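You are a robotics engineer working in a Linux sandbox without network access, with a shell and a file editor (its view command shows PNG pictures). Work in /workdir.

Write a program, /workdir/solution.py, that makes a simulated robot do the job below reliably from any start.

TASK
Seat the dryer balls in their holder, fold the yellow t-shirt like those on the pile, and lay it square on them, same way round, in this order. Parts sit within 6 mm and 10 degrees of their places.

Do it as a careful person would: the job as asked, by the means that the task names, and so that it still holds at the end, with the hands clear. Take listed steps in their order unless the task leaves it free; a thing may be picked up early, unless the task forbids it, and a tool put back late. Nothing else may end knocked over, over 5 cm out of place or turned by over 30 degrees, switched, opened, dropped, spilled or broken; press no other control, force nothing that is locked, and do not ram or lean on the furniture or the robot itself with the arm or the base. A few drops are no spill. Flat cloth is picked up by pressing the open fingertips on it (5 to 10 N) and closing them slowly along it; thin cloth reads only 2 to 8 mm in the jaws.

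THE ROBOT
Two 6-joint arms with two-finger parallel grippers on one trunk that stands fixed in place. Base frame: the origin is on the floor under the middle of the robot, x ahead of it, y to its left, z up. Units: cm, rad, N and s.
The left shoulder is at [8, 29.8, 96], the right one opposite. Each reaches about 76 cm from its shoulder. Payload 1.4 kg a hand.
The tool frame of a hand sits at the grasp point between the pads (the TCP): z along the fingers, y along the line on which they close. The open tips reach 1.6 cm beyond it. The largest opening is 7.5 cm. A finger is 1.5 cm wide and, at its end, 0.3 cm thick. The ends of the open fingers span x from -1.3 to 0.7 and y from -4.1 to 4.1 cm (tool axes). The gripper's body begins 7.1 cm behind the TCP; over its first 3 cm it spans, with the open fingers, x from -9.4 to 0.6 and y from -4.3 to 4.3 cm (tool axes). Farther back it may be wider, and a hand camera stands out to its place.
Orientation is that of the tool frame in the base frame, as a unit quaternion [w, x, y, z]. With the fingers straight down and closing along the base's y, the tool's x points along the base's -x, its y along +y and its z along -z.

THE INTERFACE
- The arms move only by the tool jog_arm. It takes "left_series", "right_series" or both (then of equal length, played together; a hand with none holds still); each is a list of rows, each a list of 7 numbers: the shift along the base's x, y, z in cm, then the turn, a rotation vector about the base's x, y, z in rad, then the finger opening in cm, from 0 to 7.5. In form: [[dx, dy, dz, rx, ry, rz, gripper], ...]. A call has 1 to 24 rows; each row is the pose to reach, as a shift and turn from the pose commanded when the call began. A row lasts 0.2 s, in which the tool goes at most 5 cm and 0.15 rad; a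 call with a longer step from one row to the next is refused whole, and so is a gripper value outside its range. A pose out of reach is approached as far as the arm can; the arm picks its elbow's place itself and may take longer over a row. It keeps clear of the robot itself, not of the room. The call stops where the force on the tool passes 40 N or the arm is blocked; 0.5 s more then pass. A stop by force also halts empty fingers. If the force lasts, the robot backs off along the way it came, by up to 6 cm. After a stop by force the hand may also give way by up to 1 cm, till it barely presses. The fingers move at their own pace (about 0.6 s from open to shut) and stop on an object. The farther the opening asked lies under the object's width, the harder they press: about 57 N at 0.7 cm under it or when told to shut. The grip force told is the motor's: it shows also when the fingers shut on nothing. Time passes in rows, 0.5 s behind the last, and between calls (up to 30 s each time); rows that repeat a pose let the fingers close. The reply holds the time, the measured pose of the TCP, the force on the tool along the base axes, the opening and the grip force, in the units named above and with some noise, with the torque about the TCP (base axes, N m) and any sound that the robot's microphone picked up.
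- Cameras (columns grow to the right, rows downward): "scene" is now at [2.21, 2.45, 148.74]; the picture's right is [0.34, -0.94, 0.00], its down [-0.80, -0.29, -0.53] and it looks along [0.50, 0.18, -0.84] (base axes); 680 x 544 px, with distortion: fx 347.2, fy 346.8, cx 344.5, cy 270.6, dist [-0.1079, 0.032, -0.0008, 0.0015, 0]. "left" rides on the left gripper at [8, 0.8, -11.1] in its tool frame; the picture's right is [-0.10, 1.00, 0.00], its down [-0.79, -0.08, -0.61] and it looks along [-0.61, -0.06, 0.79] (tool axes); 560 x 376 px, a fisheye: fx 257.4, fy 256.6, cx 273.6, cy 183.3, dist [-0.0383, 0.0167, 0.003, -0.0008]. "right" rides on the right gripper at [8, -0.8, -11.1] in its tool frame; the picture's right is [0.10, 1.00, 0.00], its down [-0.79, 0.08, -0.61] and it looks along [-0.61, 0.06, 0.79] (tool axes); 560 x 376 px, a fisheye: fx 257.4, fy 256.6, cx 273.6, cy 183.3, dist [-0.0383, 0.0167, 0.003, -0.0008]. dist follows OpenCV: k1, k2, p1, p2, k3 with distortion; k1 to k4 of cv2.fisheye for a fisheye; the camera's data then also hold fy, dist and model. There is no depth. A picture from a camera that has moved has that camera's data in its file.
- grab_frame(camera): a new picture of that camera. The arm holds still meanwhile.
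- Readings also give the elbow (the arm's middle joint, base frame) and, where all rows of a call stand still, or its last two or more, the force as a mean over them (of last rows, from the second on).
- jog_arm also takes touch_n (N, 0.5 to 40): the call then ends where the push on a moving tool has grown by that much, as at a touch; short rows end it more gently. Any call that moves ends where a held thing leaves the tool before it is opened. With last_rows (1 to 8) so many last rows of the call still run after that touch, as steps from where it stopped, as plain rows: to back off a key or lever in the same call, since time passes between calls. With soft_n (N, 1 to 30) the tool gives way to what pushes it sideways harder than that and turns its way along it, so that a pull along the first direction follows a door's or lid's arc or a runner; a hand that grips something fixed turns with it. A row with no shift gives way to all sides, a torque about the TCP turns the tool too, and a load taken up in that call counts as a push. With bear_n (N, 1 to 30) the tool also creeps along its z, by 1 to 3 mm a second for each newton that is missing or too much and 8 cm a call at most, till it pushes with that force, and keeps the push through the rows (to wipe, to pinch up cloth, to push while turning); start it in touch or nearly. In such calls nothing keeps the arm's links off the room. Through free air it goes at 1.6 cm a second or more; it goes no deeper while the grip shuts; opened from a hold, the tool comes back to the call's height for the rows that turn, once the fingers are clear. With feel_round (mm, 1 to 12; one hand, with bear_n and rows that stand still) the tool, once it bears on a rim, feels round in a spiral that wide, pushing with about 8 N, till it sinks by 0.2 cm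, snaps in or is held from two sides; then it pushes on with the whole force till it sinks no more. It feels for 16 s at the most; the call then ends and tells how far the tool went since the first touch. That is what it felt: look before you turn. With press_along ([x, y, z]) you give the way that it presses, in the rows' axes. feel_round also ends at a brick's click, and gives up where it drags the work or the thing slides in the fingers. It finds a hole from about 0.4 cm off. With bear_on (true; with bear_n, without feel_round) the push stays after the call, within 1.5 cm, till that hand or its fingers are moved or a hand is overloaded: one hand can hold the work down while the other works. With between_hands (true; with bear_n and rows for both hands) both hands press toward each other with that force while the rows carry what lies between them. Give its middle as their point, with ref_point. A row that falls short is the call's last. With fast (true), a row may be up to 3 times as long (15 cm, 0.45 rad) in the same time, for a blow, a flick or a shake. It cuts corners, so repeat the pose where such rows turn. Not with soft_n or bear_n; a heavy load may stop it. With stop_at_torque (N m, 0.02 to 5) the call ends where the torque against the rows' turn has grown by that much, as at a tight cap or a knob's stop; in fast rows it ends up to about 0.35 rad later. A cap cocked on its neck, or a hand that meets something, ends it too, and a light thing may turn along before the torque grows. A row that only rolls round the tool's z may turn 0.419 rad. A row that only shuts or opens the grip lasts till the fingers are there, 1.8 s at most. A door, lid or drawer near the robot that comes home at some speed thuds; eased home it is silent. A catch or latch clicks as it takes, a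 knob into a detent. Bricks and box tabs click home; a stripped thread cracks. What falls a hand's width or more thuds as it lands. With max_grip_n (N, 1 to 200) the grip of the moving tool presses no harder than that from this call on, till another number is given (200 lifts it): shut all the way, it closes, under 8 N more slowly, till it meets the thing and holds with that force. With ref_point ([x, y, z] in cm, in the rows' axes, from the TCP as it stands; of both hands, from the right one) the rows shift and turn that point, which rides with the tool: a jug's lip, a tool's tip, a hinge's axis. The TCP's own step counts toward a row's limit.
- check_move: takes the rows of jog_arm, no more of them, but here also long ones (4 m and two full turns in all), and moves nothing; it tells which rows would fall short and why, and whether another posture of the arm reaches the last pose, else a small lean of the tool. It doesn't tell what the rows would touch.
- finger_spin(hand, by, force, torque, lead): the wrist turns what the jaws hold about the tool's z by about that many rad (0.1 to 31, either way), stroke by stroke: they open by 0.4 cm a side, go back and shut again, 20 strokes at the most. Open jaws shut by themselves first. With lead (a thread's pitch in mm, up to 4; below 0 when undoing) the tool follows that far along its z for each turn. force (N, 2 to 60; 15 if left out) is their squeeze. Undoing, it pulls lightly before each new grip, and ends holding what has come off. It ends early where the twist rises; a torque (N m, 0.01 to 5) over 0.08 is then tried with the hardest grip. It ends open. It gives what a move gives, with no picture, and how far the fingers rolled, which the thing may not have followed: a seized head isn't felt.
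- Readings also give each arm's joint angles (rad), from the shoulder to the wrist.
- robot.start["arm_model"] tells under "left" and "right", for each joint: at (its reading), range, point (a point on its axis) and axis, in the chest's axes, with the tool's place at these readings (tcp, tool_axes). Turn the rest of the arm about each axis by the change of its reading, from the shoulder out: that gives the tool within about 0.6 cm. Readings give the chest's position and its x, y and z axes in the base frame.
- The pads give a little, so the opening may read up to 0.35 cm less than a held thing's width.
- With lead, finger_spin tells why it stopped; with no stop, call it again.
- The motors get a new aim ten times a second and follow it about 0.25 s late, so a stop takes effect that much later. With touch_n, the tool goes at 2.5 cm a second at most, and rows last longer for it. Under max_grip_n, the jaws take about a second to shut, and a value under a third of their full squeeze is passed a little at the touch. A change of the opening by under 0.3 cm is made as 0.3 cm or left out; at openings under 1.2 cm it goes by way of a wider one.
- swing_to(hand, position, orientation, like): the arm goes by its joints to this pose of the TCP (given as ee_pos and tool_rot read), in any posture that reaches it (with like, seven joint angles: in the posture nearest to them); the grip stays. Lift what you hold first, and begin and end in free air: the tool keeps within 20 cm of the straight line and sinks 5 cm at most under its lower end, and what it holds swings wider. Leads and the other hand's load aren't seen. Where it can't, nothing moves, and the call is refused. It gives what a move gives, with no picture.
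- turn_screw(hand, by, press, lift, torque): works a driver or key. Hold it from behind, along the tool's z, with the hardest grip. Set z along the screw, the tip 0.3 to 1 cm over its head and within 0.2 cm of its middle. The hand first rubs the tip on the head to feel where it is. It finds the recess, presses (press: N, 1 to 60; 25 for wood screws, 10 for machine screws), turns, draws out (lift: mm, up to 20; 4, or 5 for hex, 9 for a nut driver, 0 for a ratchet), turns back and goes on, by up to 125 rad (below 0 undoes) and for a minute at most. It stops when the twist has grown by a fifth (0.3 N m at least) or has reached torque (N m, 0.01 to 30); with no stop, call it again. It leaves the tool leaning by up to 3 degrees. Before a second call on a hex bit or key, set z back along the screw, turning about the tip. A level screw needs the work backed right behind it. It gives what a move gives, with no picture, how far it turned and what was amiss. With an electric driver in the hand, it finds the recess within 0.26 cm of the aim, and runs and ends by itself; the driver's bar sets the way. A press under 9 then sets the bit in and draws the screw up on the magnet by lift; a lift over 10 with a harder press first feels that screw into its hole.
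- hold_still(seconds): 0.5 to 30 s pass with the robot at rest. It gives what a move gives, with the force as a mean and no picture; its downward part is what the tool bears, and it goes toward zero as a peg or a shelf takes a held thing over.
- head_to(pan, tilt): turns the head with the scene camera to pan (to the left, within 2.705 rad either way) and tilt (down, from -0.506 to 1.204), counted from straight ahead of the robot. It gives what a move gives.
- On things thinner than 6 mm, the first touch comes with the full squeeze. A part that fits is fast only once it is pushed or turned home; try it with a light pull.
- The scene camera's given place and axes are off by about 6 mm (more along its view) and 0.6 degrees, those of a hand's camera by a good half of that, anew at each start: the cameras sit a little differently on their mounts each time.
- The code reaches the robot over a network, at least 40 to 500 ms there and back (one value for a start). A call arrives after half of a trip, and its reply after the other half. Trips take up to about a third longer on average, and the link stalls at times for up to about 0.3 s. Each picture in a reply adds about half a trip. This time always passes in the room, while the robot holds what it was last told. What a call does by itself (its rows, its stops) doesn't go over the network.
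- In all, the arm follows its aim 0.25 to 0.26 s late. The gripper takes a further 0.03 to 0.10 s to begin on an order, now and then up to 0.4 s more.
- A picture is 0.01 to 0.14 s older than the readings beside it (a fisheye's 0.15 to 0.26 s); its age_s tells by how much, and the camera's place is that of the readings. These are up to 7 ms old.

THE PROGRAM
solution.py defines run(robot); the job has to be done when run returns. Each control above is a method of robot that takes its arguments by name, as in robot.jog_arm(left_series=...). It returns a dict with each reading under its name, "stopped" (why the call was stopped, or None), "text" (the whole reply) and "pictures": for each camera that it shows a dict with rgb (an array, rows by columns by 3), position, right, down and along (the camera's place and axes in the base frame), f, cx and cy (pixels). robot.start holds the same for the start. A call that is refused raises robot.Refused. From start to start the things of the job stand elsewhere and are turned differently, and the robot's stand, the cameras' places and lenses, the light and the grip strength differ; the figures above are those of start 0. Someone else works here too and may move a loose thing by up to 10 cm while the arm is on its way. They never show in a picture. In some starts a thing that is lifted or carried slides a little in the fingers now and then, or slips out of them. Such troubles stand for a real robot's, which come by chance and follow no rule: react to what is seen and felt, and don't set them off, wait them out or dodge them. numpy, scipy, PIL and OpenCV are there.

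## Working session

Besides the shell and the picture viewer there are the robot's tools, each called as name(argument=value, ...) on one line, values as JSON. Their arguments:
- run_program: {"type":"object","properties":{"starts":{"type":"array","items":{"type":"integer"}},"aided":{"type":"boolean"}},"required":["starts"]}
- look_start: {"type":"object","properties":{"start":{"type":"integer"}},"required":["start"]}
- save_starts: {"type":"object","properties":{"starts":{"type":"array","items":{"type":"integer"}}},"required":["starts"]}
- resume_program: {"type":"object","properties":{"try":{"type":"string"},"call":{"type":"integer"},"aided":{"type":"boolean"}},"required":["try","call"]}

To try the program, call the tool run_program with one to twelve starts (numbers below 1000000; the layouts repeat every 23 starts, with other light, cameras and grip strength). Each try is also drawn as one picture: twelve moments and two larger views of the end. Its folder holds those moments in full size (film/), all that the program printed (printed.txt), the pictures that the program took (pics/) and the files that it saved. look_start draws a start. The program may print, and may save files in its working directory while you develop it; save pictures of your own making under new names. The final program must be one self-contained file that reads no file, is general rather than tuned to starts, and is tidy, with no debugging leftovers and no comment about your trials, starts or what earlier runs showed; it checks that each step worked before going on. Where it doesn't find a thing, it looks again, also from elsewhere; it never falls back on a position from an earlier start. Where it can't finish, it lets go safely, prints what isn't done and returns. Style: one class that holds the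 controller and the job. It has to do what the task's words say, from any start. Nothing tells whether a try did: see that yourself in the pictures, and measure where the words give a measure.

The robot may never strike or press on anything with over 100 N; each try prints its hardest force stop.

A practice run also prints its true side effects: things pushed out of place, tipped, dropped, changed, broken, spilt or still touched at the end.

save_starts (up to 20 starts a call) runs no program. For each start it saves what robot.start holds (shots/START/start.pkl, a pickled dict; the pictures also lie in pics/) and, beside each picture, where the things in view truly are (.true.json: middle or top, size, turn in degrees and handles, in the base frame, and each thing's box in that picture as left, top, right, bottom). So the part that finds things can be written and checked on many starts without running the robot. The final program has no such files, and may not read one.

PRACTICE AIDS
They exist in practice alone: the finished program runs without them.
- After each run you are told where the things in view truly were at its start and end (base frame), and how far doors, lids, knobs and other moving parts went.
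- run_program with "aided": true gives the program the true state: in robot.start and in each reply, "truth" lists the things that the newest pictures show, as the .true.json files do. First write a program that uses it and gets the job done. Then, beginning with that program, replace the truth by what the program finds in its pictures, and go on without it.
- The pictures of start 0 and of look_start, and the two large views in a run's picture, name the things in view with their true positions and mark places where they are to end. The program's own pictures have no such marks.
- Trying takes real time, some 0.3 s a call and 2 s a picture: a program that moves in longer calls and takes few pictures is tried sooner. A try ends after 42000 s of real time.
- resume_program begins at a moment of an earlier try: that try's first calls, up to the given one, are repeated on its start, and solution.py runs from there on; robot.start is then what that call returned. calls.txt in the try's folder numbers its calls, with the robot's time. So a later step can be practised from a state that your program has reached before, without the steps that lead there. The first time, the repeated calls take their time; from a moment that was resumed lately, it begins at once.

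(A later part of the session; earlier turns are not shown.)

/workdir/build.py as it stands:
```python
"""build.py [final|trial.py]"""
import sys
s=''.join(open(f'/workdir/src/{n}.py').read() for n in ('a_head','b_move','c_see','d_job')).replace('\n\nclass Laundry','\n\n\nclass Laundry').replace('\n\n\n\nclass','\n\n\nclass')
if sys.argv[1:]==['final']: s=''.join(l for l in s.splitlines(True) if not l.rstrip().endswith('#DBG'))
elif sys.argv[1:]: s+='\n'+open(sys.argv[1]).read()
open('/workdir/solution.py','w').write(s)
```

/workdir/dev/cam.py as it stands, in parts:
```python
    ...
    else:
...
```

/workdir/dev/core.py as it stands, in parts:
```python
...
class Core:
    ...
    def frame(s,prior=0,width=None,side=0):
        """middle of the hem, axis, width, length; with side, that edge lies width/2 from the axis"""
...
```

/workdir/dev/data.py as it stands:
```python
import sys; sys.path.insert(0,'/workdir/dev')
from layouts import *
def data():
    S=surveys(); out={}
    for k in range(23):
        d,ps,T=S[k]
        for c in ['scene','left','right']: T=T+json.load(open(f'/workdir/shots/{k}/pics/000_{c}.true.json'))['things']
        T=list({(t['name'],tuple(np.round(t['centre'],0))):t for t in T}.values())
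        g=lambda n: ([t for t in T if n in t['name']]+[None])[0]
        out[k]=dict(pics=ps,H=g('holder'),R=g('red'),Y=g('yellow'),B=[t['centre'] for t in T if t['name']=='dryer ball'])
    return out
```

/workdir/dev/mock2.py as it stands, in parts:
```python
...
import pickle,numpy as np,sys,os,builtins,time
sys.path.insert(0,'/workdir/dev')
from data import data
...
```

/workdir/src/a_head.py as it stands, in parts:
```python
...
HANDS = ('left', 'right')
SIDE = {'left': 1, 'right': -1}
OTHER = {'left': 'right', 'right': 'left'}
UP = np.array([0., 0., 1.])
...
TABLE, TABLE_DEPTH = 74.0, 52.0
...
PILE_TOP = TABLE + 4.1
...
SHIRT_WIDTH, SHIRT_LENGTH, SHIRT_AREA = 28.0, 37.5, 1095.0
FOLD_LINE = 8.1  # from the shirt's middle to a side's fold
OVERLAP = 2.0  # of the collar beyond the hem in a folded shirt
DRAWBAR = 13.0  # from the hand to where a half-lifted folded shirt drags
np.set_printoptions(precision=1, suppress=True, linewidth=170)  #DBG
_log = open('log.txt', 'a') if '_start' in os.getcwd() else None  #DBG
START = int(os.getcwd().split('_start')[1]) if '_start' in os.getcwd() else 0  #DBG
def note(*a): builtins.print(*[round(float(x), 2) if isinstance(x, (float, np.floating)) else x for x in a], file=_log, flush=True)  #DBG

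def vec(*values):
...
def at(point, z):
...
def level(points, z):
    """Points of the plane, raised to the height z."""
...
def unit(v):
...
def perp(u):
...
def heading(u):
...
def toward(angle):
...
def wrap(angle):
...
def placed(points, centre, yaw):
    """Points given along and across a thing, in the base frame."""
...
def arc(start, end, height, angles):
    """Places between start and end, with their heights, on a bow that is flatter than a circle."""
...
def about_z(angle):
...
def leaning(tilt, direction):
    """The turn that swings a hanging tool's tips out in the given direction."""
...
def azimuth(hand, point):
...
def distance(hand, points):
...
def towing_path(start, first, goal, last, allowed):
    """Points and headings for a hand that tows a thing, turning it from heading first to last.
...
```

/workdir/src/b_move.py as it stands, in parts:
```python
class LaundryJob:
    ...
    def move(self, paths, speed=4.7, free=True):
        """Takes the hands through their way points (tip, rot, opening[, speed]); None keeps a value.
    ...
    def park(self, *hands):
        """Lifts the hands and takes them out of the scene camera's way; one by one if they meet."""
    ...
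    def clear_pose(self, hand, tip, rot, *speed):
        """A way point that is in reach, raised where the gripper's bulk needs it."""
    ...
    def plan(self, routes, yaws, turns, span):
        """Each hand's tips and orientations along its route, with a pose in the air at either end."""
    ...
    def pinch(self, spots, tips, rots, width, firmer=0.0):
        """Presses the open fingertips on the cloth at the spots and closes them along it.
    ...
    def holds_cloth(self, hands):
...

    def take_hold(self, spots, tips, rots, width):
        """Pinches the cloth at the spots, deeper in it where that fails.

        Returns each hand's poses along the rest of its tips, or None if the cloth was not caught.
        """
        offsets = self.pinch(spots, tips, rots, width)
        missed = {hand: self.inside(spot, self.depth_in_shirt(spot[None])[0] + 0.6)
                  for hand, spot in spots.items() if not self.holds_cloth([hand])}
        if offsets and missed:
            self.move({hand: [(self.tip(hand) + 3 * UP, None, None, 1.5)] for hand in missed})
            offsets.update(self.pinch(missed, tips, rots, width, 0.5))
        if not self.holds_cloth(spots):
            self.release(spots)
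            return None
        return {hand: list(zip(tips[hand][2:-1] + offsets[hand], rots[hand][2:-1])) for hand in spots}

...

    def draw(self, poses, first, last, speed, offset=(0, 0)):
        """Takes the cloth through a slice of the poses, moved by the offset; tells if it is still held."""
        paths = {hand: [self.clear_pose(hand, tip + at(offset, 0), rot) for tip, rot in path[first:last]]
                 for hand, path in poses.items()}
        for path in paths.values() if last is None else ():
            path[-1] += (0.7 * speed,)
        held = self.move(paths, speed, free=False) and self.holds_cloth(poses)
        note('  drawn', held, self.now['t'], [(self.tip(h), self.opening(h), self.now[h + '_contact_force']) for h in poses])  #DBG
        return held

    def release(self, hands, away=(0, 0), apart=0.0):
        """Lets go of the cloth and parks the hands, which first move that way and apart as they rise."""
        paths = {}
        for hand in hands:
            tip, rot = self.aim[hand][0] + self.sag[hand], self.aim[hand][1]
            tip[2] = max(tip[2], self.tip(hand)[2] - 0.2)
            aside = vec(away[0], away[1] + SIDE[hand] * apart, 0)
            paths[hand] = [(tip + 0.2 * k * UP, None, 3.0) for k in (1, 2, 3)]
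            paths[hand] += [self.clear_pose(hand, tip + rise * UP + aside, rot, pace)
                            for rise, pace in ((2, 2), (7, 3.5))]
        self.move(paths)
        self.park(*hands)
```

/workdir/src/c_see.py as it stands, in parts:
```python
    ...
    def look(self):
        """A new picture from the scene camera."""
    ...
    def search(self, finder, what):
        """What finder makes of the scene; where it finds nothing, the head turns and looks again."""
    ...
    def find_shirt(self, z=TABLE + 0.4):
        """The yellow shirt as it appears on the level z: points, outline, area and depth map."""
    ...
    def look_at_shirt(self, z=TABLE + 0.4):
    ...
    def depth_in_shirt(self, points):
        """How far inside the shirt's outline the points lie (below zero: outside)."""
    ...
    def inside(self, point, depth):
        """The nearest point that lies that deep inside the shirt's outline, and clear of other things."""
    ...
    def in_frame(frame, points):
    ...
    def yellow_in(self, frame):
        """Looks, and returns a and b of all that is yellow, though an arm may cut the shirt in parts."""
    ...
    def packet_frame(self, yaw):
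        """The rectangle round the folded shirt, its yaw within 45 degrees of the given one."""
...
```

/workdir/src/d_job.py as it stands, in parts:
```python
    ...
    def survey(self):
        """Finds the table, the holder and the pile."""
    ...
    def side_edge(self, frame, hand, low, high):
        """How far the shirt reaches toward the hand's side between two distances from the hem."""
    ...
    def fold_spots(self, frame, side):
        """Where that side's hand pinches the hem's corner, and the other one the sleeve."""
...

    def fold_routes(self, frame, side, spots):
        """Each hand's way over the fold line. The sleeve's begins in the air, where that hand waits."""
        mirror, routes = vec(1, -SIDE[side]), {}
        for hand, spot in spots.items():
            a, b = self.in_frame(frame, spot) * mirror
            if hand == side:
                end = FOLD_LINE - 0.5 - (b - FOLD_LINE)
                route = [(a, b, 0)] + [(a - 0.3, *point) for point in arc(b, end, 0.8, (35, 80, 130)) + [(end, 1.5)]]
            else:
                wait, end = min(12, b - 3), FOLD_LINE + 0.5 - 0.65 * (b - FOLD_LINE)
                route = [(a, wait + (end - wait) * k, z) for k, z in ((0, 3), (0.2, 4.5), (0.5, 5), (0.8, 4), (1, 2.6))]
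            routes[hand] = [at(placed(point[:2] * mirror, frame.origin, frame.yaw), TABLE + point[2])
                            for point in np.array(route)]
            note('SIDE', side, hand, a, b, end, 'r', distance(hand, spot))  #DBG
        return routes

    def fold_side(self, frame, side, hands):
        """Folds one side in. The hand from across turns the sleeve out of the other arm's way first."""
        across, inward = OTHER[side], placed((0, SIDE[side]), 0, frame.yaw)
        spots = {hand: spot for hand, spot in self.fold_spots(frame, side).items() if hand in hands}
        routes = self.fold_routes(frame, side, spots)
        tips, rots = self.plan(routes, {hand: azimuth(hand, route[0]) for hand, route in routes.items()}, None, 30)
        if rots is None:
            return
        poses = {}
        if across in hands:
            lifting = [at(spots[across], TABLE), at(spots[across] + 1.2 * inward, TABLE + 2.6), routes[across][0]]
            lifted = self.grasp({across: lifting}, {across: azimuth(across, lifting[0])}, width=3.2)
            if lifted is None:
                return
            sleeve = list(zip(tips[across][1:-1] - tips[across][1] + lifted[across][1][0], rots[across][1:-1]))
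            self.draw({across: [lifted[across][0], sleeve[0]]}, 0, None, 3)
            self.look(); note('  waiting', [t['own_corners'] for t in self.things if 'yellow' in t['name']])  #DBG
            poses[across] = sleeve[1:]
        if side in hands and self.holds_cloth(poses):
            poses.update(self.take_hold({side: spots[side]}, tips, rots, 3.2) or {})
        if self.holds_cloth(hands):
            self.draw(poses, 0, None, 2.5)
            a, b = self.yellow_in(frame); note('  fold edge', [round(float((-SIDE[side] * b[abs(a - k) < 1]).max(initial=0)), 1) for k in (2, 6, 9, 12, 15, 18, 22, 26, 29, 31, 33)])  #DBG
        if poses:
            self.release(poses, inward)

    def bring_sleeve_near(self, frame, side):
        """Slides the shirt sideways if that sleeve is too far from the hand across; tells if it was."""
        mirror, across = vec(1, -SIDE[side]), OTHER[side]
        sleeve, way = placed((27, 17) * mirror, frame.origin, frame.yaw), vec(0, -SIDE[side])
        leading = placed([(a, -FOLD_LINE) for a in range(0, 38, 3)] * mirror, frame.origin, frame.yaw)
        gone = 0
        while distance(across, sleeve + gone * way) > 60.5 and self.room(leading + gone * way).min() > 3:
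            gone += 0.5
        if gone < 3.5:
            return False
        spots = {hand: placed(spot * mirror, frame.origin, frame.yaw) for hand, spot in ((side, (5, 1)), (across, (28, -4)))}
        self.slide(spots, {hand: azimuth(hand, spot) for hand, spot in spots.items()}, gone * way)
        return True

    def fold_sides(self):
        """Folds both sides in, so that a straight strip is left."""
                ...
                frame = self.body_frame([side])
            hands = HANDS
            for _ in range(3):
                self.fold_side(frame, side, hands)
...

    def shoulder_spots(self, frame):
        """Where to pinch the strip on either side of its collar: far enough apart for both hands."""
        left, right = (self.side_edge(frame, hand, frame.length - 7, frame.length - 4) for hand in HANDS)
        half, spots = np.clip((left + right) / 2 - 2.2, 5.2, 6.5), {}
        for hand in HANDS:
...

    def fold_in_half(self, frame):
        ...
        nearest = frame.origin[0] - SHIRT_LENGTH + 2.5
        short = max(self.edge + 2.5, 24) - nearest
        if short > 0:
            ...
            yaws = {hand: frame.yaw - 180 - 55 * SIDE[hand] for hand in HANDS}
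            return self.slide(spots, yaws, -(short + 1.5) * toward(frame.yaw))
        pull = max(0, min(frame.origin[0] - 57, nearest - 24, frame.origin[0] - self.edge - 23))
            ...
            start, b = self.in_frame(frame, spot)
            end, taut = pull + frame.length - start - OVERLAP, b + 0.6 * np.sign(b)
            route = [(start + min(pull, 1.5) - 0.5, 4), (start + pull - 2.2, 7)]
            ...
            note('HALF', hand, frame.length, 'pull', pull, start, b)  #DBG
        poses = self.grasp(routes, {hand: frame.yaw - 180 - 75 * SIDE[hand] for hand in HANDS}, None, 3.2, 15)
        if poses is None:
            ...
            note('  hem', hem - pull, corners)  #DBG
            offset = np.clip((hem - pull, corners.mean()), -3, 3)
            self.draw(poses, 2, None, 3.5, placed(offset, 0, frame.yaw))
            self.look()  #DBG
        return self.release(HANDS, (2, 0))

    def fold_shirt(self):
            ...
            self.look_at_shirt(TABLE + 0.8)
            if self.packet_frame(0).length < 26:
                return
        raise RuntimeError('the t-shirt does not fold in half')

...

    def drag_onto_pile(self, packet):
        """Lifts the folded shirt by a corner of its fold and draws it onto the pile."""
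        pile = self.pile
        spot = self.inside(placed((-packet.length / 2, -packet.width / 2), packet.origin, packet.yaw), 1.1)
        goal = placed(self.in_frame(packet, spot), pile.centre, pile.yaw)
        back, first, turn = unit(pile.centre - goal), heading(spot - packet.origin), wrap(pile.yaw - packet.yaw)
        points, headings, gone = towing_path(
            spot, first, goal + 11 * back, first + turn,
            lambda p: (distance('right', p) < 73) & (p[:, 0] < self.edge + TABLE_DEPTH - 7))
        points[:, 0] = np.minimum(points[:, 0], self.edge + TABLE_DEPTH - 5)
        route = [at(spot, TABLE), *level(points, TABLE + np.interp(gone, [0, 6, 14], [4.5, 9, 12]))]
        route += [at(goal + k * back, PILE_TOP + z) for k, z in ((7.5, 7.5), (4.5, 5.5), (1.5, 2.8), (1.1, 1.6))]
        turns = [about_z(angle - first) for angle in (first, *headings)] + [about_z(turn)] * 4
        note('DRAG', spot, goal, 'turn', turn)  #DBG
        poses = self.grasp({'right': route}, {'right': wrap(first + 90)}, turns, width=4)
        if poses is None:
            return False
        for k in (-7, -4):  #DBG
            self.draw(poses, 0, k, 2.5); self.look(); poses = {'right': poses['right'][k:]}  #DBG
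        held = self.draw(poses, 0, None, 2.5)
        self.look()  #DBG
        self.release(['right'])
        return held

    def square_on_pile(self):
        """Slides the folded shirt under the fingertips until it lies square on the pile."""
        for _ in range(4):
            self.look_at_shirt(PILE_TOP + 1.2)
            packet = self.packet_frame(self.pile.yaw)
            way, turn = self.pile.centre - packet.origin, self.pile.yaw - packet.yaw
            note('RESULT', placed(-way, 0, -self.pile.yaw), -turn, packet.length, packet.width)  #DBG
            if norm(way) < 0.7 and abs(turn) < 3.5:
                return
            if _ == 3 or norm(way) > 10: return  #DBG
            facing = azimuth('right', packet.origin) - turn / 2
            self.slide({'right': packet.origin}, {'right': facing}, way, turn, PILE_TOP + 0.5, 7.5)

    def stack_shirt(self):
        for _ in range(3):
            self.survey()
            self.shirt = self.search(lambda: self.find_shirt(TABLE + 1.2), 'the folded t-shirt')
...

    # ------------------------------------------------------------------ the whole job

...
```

```bash
cd /workdir; cp -r src src_v5; cat dev/ed.py; python3 - <<'EOF'
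import sys; sys.path.insert(0,'/workdir/dev')
import re
def sub(f,a,b):
    p=f'/workdir/src/{f}.py'; s=open(p).read(); assert s.count(a)==1,(f,a,s.count(a)); open(p,'w').write(s.replace(a,b))
def between(f,a,b,new):
    p=f'/workdir/src/{f}.py'; s=open(p).read(); i=s.index(a); j=s.index(b,i) if b else len(s); open(p,'w').write(s[:i]+new+s[j:])
sub('a_head','''FOLD_LINE = 8.1  # from the shirt's middle to a side's fold
OVERLAP = 2.0  # of the collar beyond the hem in a folded shirt
DRAWBAR = 13.0  # from the hand to where a half-lifted folded shirt drags
''','''FOLD_LINE = 8.6  # from the shirt's middle to a side's fold
DRAWBAR = 11.0  # from the hand to where a half-lifted folded shirt drags
''')
between('b_move','    def take_hold(','    def draw(','''    def rolled(self, rot, spot, angle):
        """The orientation rolled so that the outer finger stands lower, and no edge slips under it."""
        closing = unit(rot.apply((0, 1, 0))[:2])
        inward = max(closing, -closing, key=lambda way: self.depth_in_shirt(spot + 1.5 * way[None])[0])
        return leaning(angle, heading(inward)) * rot

    def take_hold(self, spots, tips, rots, width, roll=0):
        """Pinches the cloth at the spots; deeper in it, firmer and more rolled where that fails.

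        Returns each hand's poses along the rest of its tips, or None if the cloth was not caught.
        """
        offsets, missed = {}, spots
        for again in (0, 1):
            grips = {hand: (rots[hand][0], self.rolled(rots[hand][1], spot, roll + 6 * again))
                     for hand, spot in missed.items()}
            offsets.update(self.pinch(missed, tips, grips, width, 0.5 * again))
            missed = {hand: self.inside(spot, self.depth_in_shirt(spot[None])[0] + 0.6)
                      for hand, spot in spots.items() if not self.holds_cloth([hand])}
            if not missed:
                return {hand: list(zip(tips[hand][2:-1] + offsets[hand], rots[hand][2:-1])) for hand in spots}
            if again or not offsets:
                break
            self.move({hand: [(self.tip(hand) + 3 * UP, None, None, 1.5)] for hand in missed})
        self.release(spots)
        return None

    def grasp(self, routes, yaws, turns=None, width=3.5, span=30, roll=0):
        """Takes hold of the cloth at the start of each hand's route; returns what take_hold does."""
        tips, rots = self.plan(routes, yaws, turns, span)
        spots = {hand: route[0][:2] for hand, route in routes.items()}
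        return rots and self.take_hold(spots, tips, rots, width, roll)

''')
between('b_move','    def release(',None,'''    def release(self, hands, away=(0, 0), apart=0.0, brush=False):
        """Lets go of the cloth and parks the hands, which first move that way and apart.

        With brush they do so before they rise, and so unroll the end that they held.
        """
        paths = {}
        for hand in hands:
            tip, rot = self.aim[hand][0] + self.sag[hand], self.aim[hand][1]
            tip[2] = max(tip[2], self.tip(hand)[2] - 0.2)
            aside = vec(away[0], away[1] + SIDE[hand] * apart, 0)
            if brush:
                paths[hand] = [(tip, None, 2.0)] * 3 + [self.clear_pose(hand, tip + aside, rot, 1.5)]
            else:
                paths[hand] = [(tip + 0.2 * k * UP, None, 3.0) for k in (1, 2, 3)]
            paths[hand] += [self.clear_pose(hand, tip + rise * UP + aside, rot, pace)
                            for rise, pace in ((2, 2), (7, 3.5))]
        self.move(paths)
        self.park(*hands)
''')
between('d_job','    def fold_routes(','    def bring_sleeve_near(','''    def fold_routes(self, frame, side, spots):
        """Each hand's way most of the way over the fold line. The sleeve's begins in the air."""
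        mirror, routes = vec(1, -SIDE[side]), {}
        for hand, spot in spots.items():
            a, b = self.in_frame(frame, spot) * mirror
            if hand == side:
                end = min(2 * FOLD_LINE + 2 - b, b - 4)
                route = [(a, b, 0)] + [(a - 0.3, *point) for point in arc(b, end, 1.0, (35, 80, 130)) + [(end, 1.6)]]
            else:
                wait, end = min(12, b - 3), min(4.5, b - 5)
                route = [(a, wait + (end - wait) * k, z) for k, z in ((0, 3), (0.2, 4.5), (0.5, 5), (0.8, 4), (1, 2.6))]
            routes[hand] = [at(placed(point[:2] * mirror, frame.origin, frame.yaw), TABLE + point[2])
                            for point in np.array(route)]
            note('SIDE', side, hand, a, b, end, 'r', distance(hand, spot))  #DBG
        return routes

    def draw_fold_in(self, frame, side, poses, lines):
        """Watches a side's fold, and draws each hand on until the fold lies on that hand's line."""
        inward, stations = at(placed((0, SIDE[side]), 0, frame.yaw), 0), np.arange(6, 33, 2)
        for limit in (4, 2.5):
            a, b = self.yellow_in(frame)
            edges = vec(*((-SIDE[side] * b[abs(a - station) < 1]).max(initial=0) for station in stations))
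            seen = edges > max(np.percentile(edges, 75) - 2.5, 4)
            note('  fold edge', edges, [self.tip(h) for h in poses])  #DBG
            if seen.sum() < 6:
                return
            fold = np.polyfit(stations[seen], edges[seen], 1)
            more = {hand: np.clip(2 * (np.polyval(fold, 4 if hand == side else 28) - 0.2 - line), -1, limit)
                    for hand, line in lines.items() if hand in poses}
            note('  more', more, lines)  #DBG
            if max(more.values()) < 0.8:
                return
            poses = {hand: [(path[-1][0] + more[hand] * inward, path[-1][1])] for hand, path in poses.items()}
            if not self.draw(poses, 0, None, 1.5):
                return
        a, b = self.yellow_in(frame); note('  fold edge', vec(*((-SIDE[side] * b[abs(a - k) < 1]).max(initial=0) for k in stations)))  #DBG

    def fold_side(self, frame, side, lines):
        """Folds one side in to the hands' lines. The sleeve is first turned out of the other arm's way."""
        across, inward = OTHER[side], placed((0, SIDE[side]), 0, frame.yaw)
        spots = {hand: spot for hand, spot in self.fold_spots(frame, side).items() if hand in lines}
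        routes = self.fold_routes(frame, side, spots)
        tips, rots = self.plan(routes, {hand: azimuth(hand, route[0]) for hand, route in routes.items()}, None, 30)
        if rots is None:
            return
        poses = {}
        if across in lines:
            lifting = [at(spots[across], TABLE), at(spots[across] + 1.2 * inward, TABLE + 2.6), routes[across][0]]
            lifted = self.grasp({across: lifting}, {across: azimuth(across, lifting[0])}, width=3.2)
            if lifted is None:
                return
            sleeve = list(zip(tips[across][1:-1] - tips[across][1] + lifted[across][1][0], rots[across][1:-1]))
            self.draw({across: [lifted[across][0], sleeve[0]]}, 0, None, 3)
            poses[across] = sleeve[1:]
        if side in lines and self.holds_cloth(poses):
            poses.update(self.take_hold({side: spots[side]}, tips, rots, 3.2) or {})
        if self.holds_cloth(lines) and self.draw(poses, 0, None, 2.5):
            self.draw_fold_in(frame, side, poses, lines)
        if poses:
            if START % 2: return self.release(poses, inward)  #DBG
            self.release(poses, 2.5 * inward, brush=True)

''')
between('d_job','            hands = HANDS\n','    def shoulder_spots(','''            parts = {side: (1, 7), OTHER[side]: (24, 32)}
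            first = {hand: self.side_edge(frame, OTHER[side], *part) if k else FOLD_LINE for hand, part in parts.items()}
            lines = {hand: FOLD_LINE + np.clip(0.7 * (FOLD_LINE - edge), -1.2, 1.2) for hand, edge in first.items()}
            for _ in range(3):
                self.fold_side(frame, side, lines)
                self.look_at_shirt()
                note('  edges', vec(*(self.side_edge(frame, side, k - 1, k + 1) for k in range(2, 33, 2))), vec(*(self.side_edge(frame, OTHER[side], k - 1, k + 1) for k in (2, 9, 18, 28))))  #DBG
                excess = {hand: self.side_edge(frame, side, *parts[hand]) - line for hand, line in lines.items()}
                lines = {hand: line for hand, line in lines.items() if excess[hand] > 2.4}
                if not lines:
                    break
            if max(excess.values()) > 4:
                raise RuntimeError('a side of the t-shirt does not fold in')

''')
sub('d_job','2.2, 5.2, 6.5)','2.0, 5.6, 6.8)')
sub('d_job','short = max(self.edge + 2.5, 24) - nearest','short = max(self.edge + 2.5, 26.5) - nearest')
sub('d_job','-(short + 1.5) * toward(frame.yaw))','-min(short + 1.5, 12) * toward(frame.yaw))')
sub('d_job','frame.length - start - OVERLAP, b + 0.6 * np.sign(b)','frame.length - start, b + 0.6 * np.sign(b)')
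sub('d_job','None, 3.2, 15)','None, 3.2, 15, 6)')
sub('d_job','offset = np.clip((hem - pull, corners.mean()), -3, 3)','offset = np.clip((hem - pull, corners.mean() - 0.5), -3, 3)')
sub('d_job','return self.release(HANDS, (2, 0))','return self.release(HANDS, (4, 0), brush=True)')
sub('d_job','''            if self.packet_frame(0).length < 26:
''','''            self.packet_frame(0)  #DBG
            if np.ptp(self.shirt.points[:, 0]) < 28:
''')
between('d_job','    def drag_onto_pile(','    # ------------------------------------------------------------------ the whole job','''    def drag_onto_pile(self, packet):
        """Lifts the folded shirt by a corner of its fold and draws it onto the pile."""
        pile = self.pile
        spot = self.inside(placed((-packet.length / 2, -packet.width / 2), packet.origin, packet.yaw), 1.1)
        goal = placed(self.in_frame(packet, spot), pile.centre, pile.yaw)
        back, first, turn = unit(pile.centre - goal), heading(spot - packet.origin), wrap(pile.yaw - packet.yaw)
        lift = 18
        lift = (15.5, 18, 20)[START % 3]  #DBG
        points, headings, gone = towing_path(
            spot, first, goal + 0.6 * (lift - 4) * back, first + turn,
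            lambda p: (distance('right', p) < 69) & (p[:, 0] < self.edge + TABLE_DEPTH - 7))
        points[:, 0] = np.minimum(points[:, 0], self.edge + TABLE_DEPTH - 5)
        heights = np.minimum(np.interp(gone, (0, 6, 14, 20), (4.5, 9, 15, lift)),
                             np.interp(gone[-1] - gone, (22, 32), (lift, 13)))
        route = [at(spot, TABLE), *level(points, TABLE + heights)]
        route += [at(goal + k * back, PILE_TOP + z) for k, z in ((4.5, 8.5), (1.5, 3.5), (0, 2))]
        turns = [about_z(angle - first) for angle in (first, *headings)] + [about_z(turn)] * 3
        note('DRAG', spot, goal, 'turn', turn, 'lift', lift)  #DBG
        poses = self.grasp({'right': route}, {'right': wrap(first + 90)}, turns, width=4, roll=6)
        if poses is None:
            return False
        for k in (-6, -3):  #DBG
            self.draw(poses, 0, k, 2.5); self.look(); poses = {'right': poses['right'][k:]}  #DBG
        held = self.draw(poses, 0, None, 2.5) and self.square_on_pile(poses, back)
        self.release(['right'], -1.5 * back, brush=True)
        return held

    def square_on_pile(self, poses, back):
        """Looks how the held shirt lies on the pile, and lifts, draws and lays its corner till it is square."""
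        moved = np.zeros(2)
        for _ in range(3):
            self.look_at_shirt(PILE_TOP + 1.2)
            packet = self.packet_frame(self.pile.yaw)
            off, askew = packet.origin - self.pile.centre, np.radians(packet.yaw - self.pile.yaw)
            short, aside = off @ back, 15 * askew - 0.5 * off @ perp(back)
            note('WATCH', placed(off, 0, -self.pile.yaw), np.degrees(askew), packet.length, packet.width, 'short', short, 'aside', aside)  #DBG
            if short < 0.6 and abs(aside) < 0.8:
                break
            moved += np.clip(aside, -3, 3) * perp(back) - np.clip(short, -1, 3.5) * back
            if not self.draw(poses, -3, None, 2, moved):
                return False
        return True

    def stack_shirt(self):
        for _ in range(3):
            self.survey()
            self.shirt = self.search(lambda: self.find_shirt(TABLE + 1.2), 'the folded t-shirt')
            if self.drag_onto_pile(self.packet_frame(0)):
                break
        self.look_at_shirt(PILE_TOP + 1.2)
        packet = self.packet_frame(self.pile.yaw)
        note('RESULT', placed(packet.origin - self.pile.centre, 0, -self.pile.yaw), packet.yaw - self.pile.yaw, packet.length, packet.width)  #DBG

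''')
EOF
python3 build.py; cat dev/mockall.sh; cat dev/mock2.py | head -120
```

```text
def sub(f,a,b):
    f='/workdir/src/'+f; s=open(f).read(); assert s.count(a)==1,(f,a,s.count(a)); open(f,'w').write(s.replace(a,b))
def between(f,a,b,new):
    f='/workdir/src/'+f; s=open(f).read(); i=s.index(a); j=s.index(b,i+1); open(f,'w').write(s[:i]+new+s[j:])
cd /workdir; python3 build.py; (python3 dev/mock2.py 0 1 2 3 4 5 6 7 8 9 10 11 > /tmp/m1 2>&1 &  python3 dev/mock2.py 12 13 14 15 16 17 18 19 20 21 22 > /tmp/m2 2>&1; wait); cat /tmp/m1 /tmp/m2 | sed 's/np.float64//g; s/array//g; s/  */ /g' | cut -c1-150 | grep -v -E '^Done|cpu' | tr '\n' ';' | sed 's/==/\n/g'
"""kinematic stand-in: mock2.py layouts..."""
import pickle,numpy as np,sys,os,builtins,time
sys.path.insert(0,'/workdir/dev')
from data import data
from cam import load
from scipy.spatial.transform import Rotation as Rot
D=data()
class Refused(Exception): pass
def turned(path,c,c1,a=0):
    p=load('/workdir/runs/'+path+'_scene.png'); R=Rot.from_euler('z',a,degrees=True)
    p['position']=R.apply(p['position']-[*c,0])+[*c1,0]
    for k in('right','down','along'): p[k]=R.apply(p[k])
    return p
class Mock:
    Refused=Refused
    def __init__(s,st,g):
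        s.start=pickle.load(open(f'/workdir/shots/{st}/start.pkl','rb')); s.n={k:v for k,v in s.start.items()}; s.g=g; s.st=st; s.tag=''; s.cmd={h:np.array(s.n[h+'_ee_pos']) for h in('left','right')}
    def check_move(s,**kw): return {'text':'every row is in reach'}
    def jog_arm(s,**kw):
        n=dict(s.n); g=s.g
        for h in('left','right'):
            rows=kw.get(h+'_series')
            if not rows: continue
            assert len(rows)<=24
            p=s.cmd[h];q=n[h+'_tool_rot'];R=Rot.from_quat([*q[1:],q[0]]); pr=np.zeros(7); bad=[]; low=[]
            for r in np.array(rows):
                assert np.linalg.norm(r[:3]-pr[:3])<=5 and (Rot.from_rotvec(r[3:6])*Rot.from_rotvec(pr[3:6]).inv()).magnitude()<=.15 and 0<=r[6]<=7.5,(r,pr,s.tag)
                pr=r; Q=Rot.from_rotvec(r[3:6])*R; tip=p+r[:3]+Q.apply(g['TIP']); m=g['posture'](h,tip,Q)
                if g['trunk_gap'](tip,Q)<0.5: bad.append((np.round(tip),round(g['trunk_gap'](tip,Q),1),'TRUNK'))
                if m[0]<0.0: bad.append((np.round(tip),round(m[0],2)))
                t=tip.copy(); t[2]=max(t[2],74.3); low.append(s.job.headroom(t,Q))
            if bad: print('  UNREACH',s.tag,h,len(bad),min(bad,key=lambda b:b[1]))
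            if min(low)<0.8: print('  LOW',s.tag,h,round(min(low),1))
            q=Q.as_quat(); s.cmd[h]=p+pr[:3]; n[h+'_ee_pos']=list(p+pr[:3]+[0,0,max(0,74.3-tip[2])]); n[h+'_tool_rot']=[q[3],*q[:3]]; n[h+'_opening']=4.6 if pr[6]==4.0 and s.tag=='balls' else max(pr[6],.3); N=len(rows)
        n['t']=round(n['t']+N*.2+.7,1); n['stopped']=None; s.n=n; return n
    def head_to(s,**kw): return s.n
    def grab_frame(s,camera):
        P=dict(s.start['pictures']); j=s.job; t=s.tag; to=(j.hem,j.lane)
        P['scene']={'turn_heap':lambda:turned('016_start85/pics/042',(44,-4),(j.front+12,j.lane)),
          'shake_out_heap':lambda:turned('016_start85/pics/054',(63,0),(j.front+32,j.lane)),'hang_by_sleeves':lambda:turned('030_start255/pics/200',(56.4,-11),(max(j.edge-.5,26)+21.5,j.lane)),
          'hang_by_hem':lambda:turned('018_start85/pics/078',(66.2,-3.3),to),'fold_sideleft':lambda:turned('018_start85/pics/094',(66.2,-3.3),to),
          'fold_cornerleft':lambda:turned('018_start85/pics/094',(66.2,-3.3),to),'fold_sideright':lambda:turned('015_start85/pics/106',(66.5,-3.3),to),
          'fold_cornerright':lambda:turned('015_start85/pics/106',(66.5,-3.3),to),'fold_in_half':lambda:turned('030_start255/pics/271',(59.5,-13.5),(max(57,j.edge+23),j.lane)) if s.n['left_opening']==3 else turned('015_start85/pics/106',(66.5,-3.3),to),
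          'drag_onto_pile':lambda:turned('021_start85/pics/142',(47.6,-49.7),j.pile.centre,j.pile.yaw+40)}.get(t,lambda:D[s.st]['pics'][0])()
        return {'pictures':P}
for st in map(int,sys.argv[1:]):
    g={}; exec(open('/workdir/solution.py').read(),g)
    if not os.environ.get('V'): g['note']=lambda *a: print(' ',m.tag,*[round(float(x),1) if isinstance(x,float) else x for x in a]) if a[0] in('FAILED','SLIDE','  NOT THERE','  NO STANCE','LANE','CORNER') or a[0]=='  stance' and (a[-1]>75 or a[-3]<2.5 or 'half' in m.tag) else None
    g['START']=int(os.environ.get('ST',0))
    print('==',st); m=Mock(st,g); J=g['LaundryJob']; j=m.job=J(m)
    for name in 'turn_heap shake_out_heap hang_by_sleeves hang_by_hem fold_side fold_in_half drag_onto_pile'.split():
        def w(*a,f=getattr(j,name),name=name,**k):
            m.tag=name+(('left' if m.tag=='hang_by_hem' else 'right') if name in('fold_side',) else ''); r=f(*a,**k)
            if name=='shake_out_heap': m.tag=name
            return r
        setattr(j,name,w)
    se=j.side_edge
    j.side_edge=lambda f,h,lo,hi: 8 if (lo,hi) in((1,6),(22,33)) else se(f,h,lo,hi)
    def sl(spots,yaws,way,*a,f=j.slide):
        f(spots,yaws,way,*a); j.hem+=way[0]; j.lane+=way[1]
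    j.slide=sl
    def balls():
        j.survey(); m.tag='balls'; j.ball_in_view=lambda p,place: place; j.holder_in_view=lambda p: j.holder; B=j.find_loose_balls()
        for k,b in enumerate(B):
            j.find_loose_balls=lambda:[b]
            j.fetch_ball(); j.seat_ball(k); j.park('left','right')
        m.tag=''; j.survey=lambda:(j.park('left','right'),j.look())
    j.seat_balls=balls; t=time.time()
    j.run(); print(m.n['t'],'cpu',round(time.time()-t))
```

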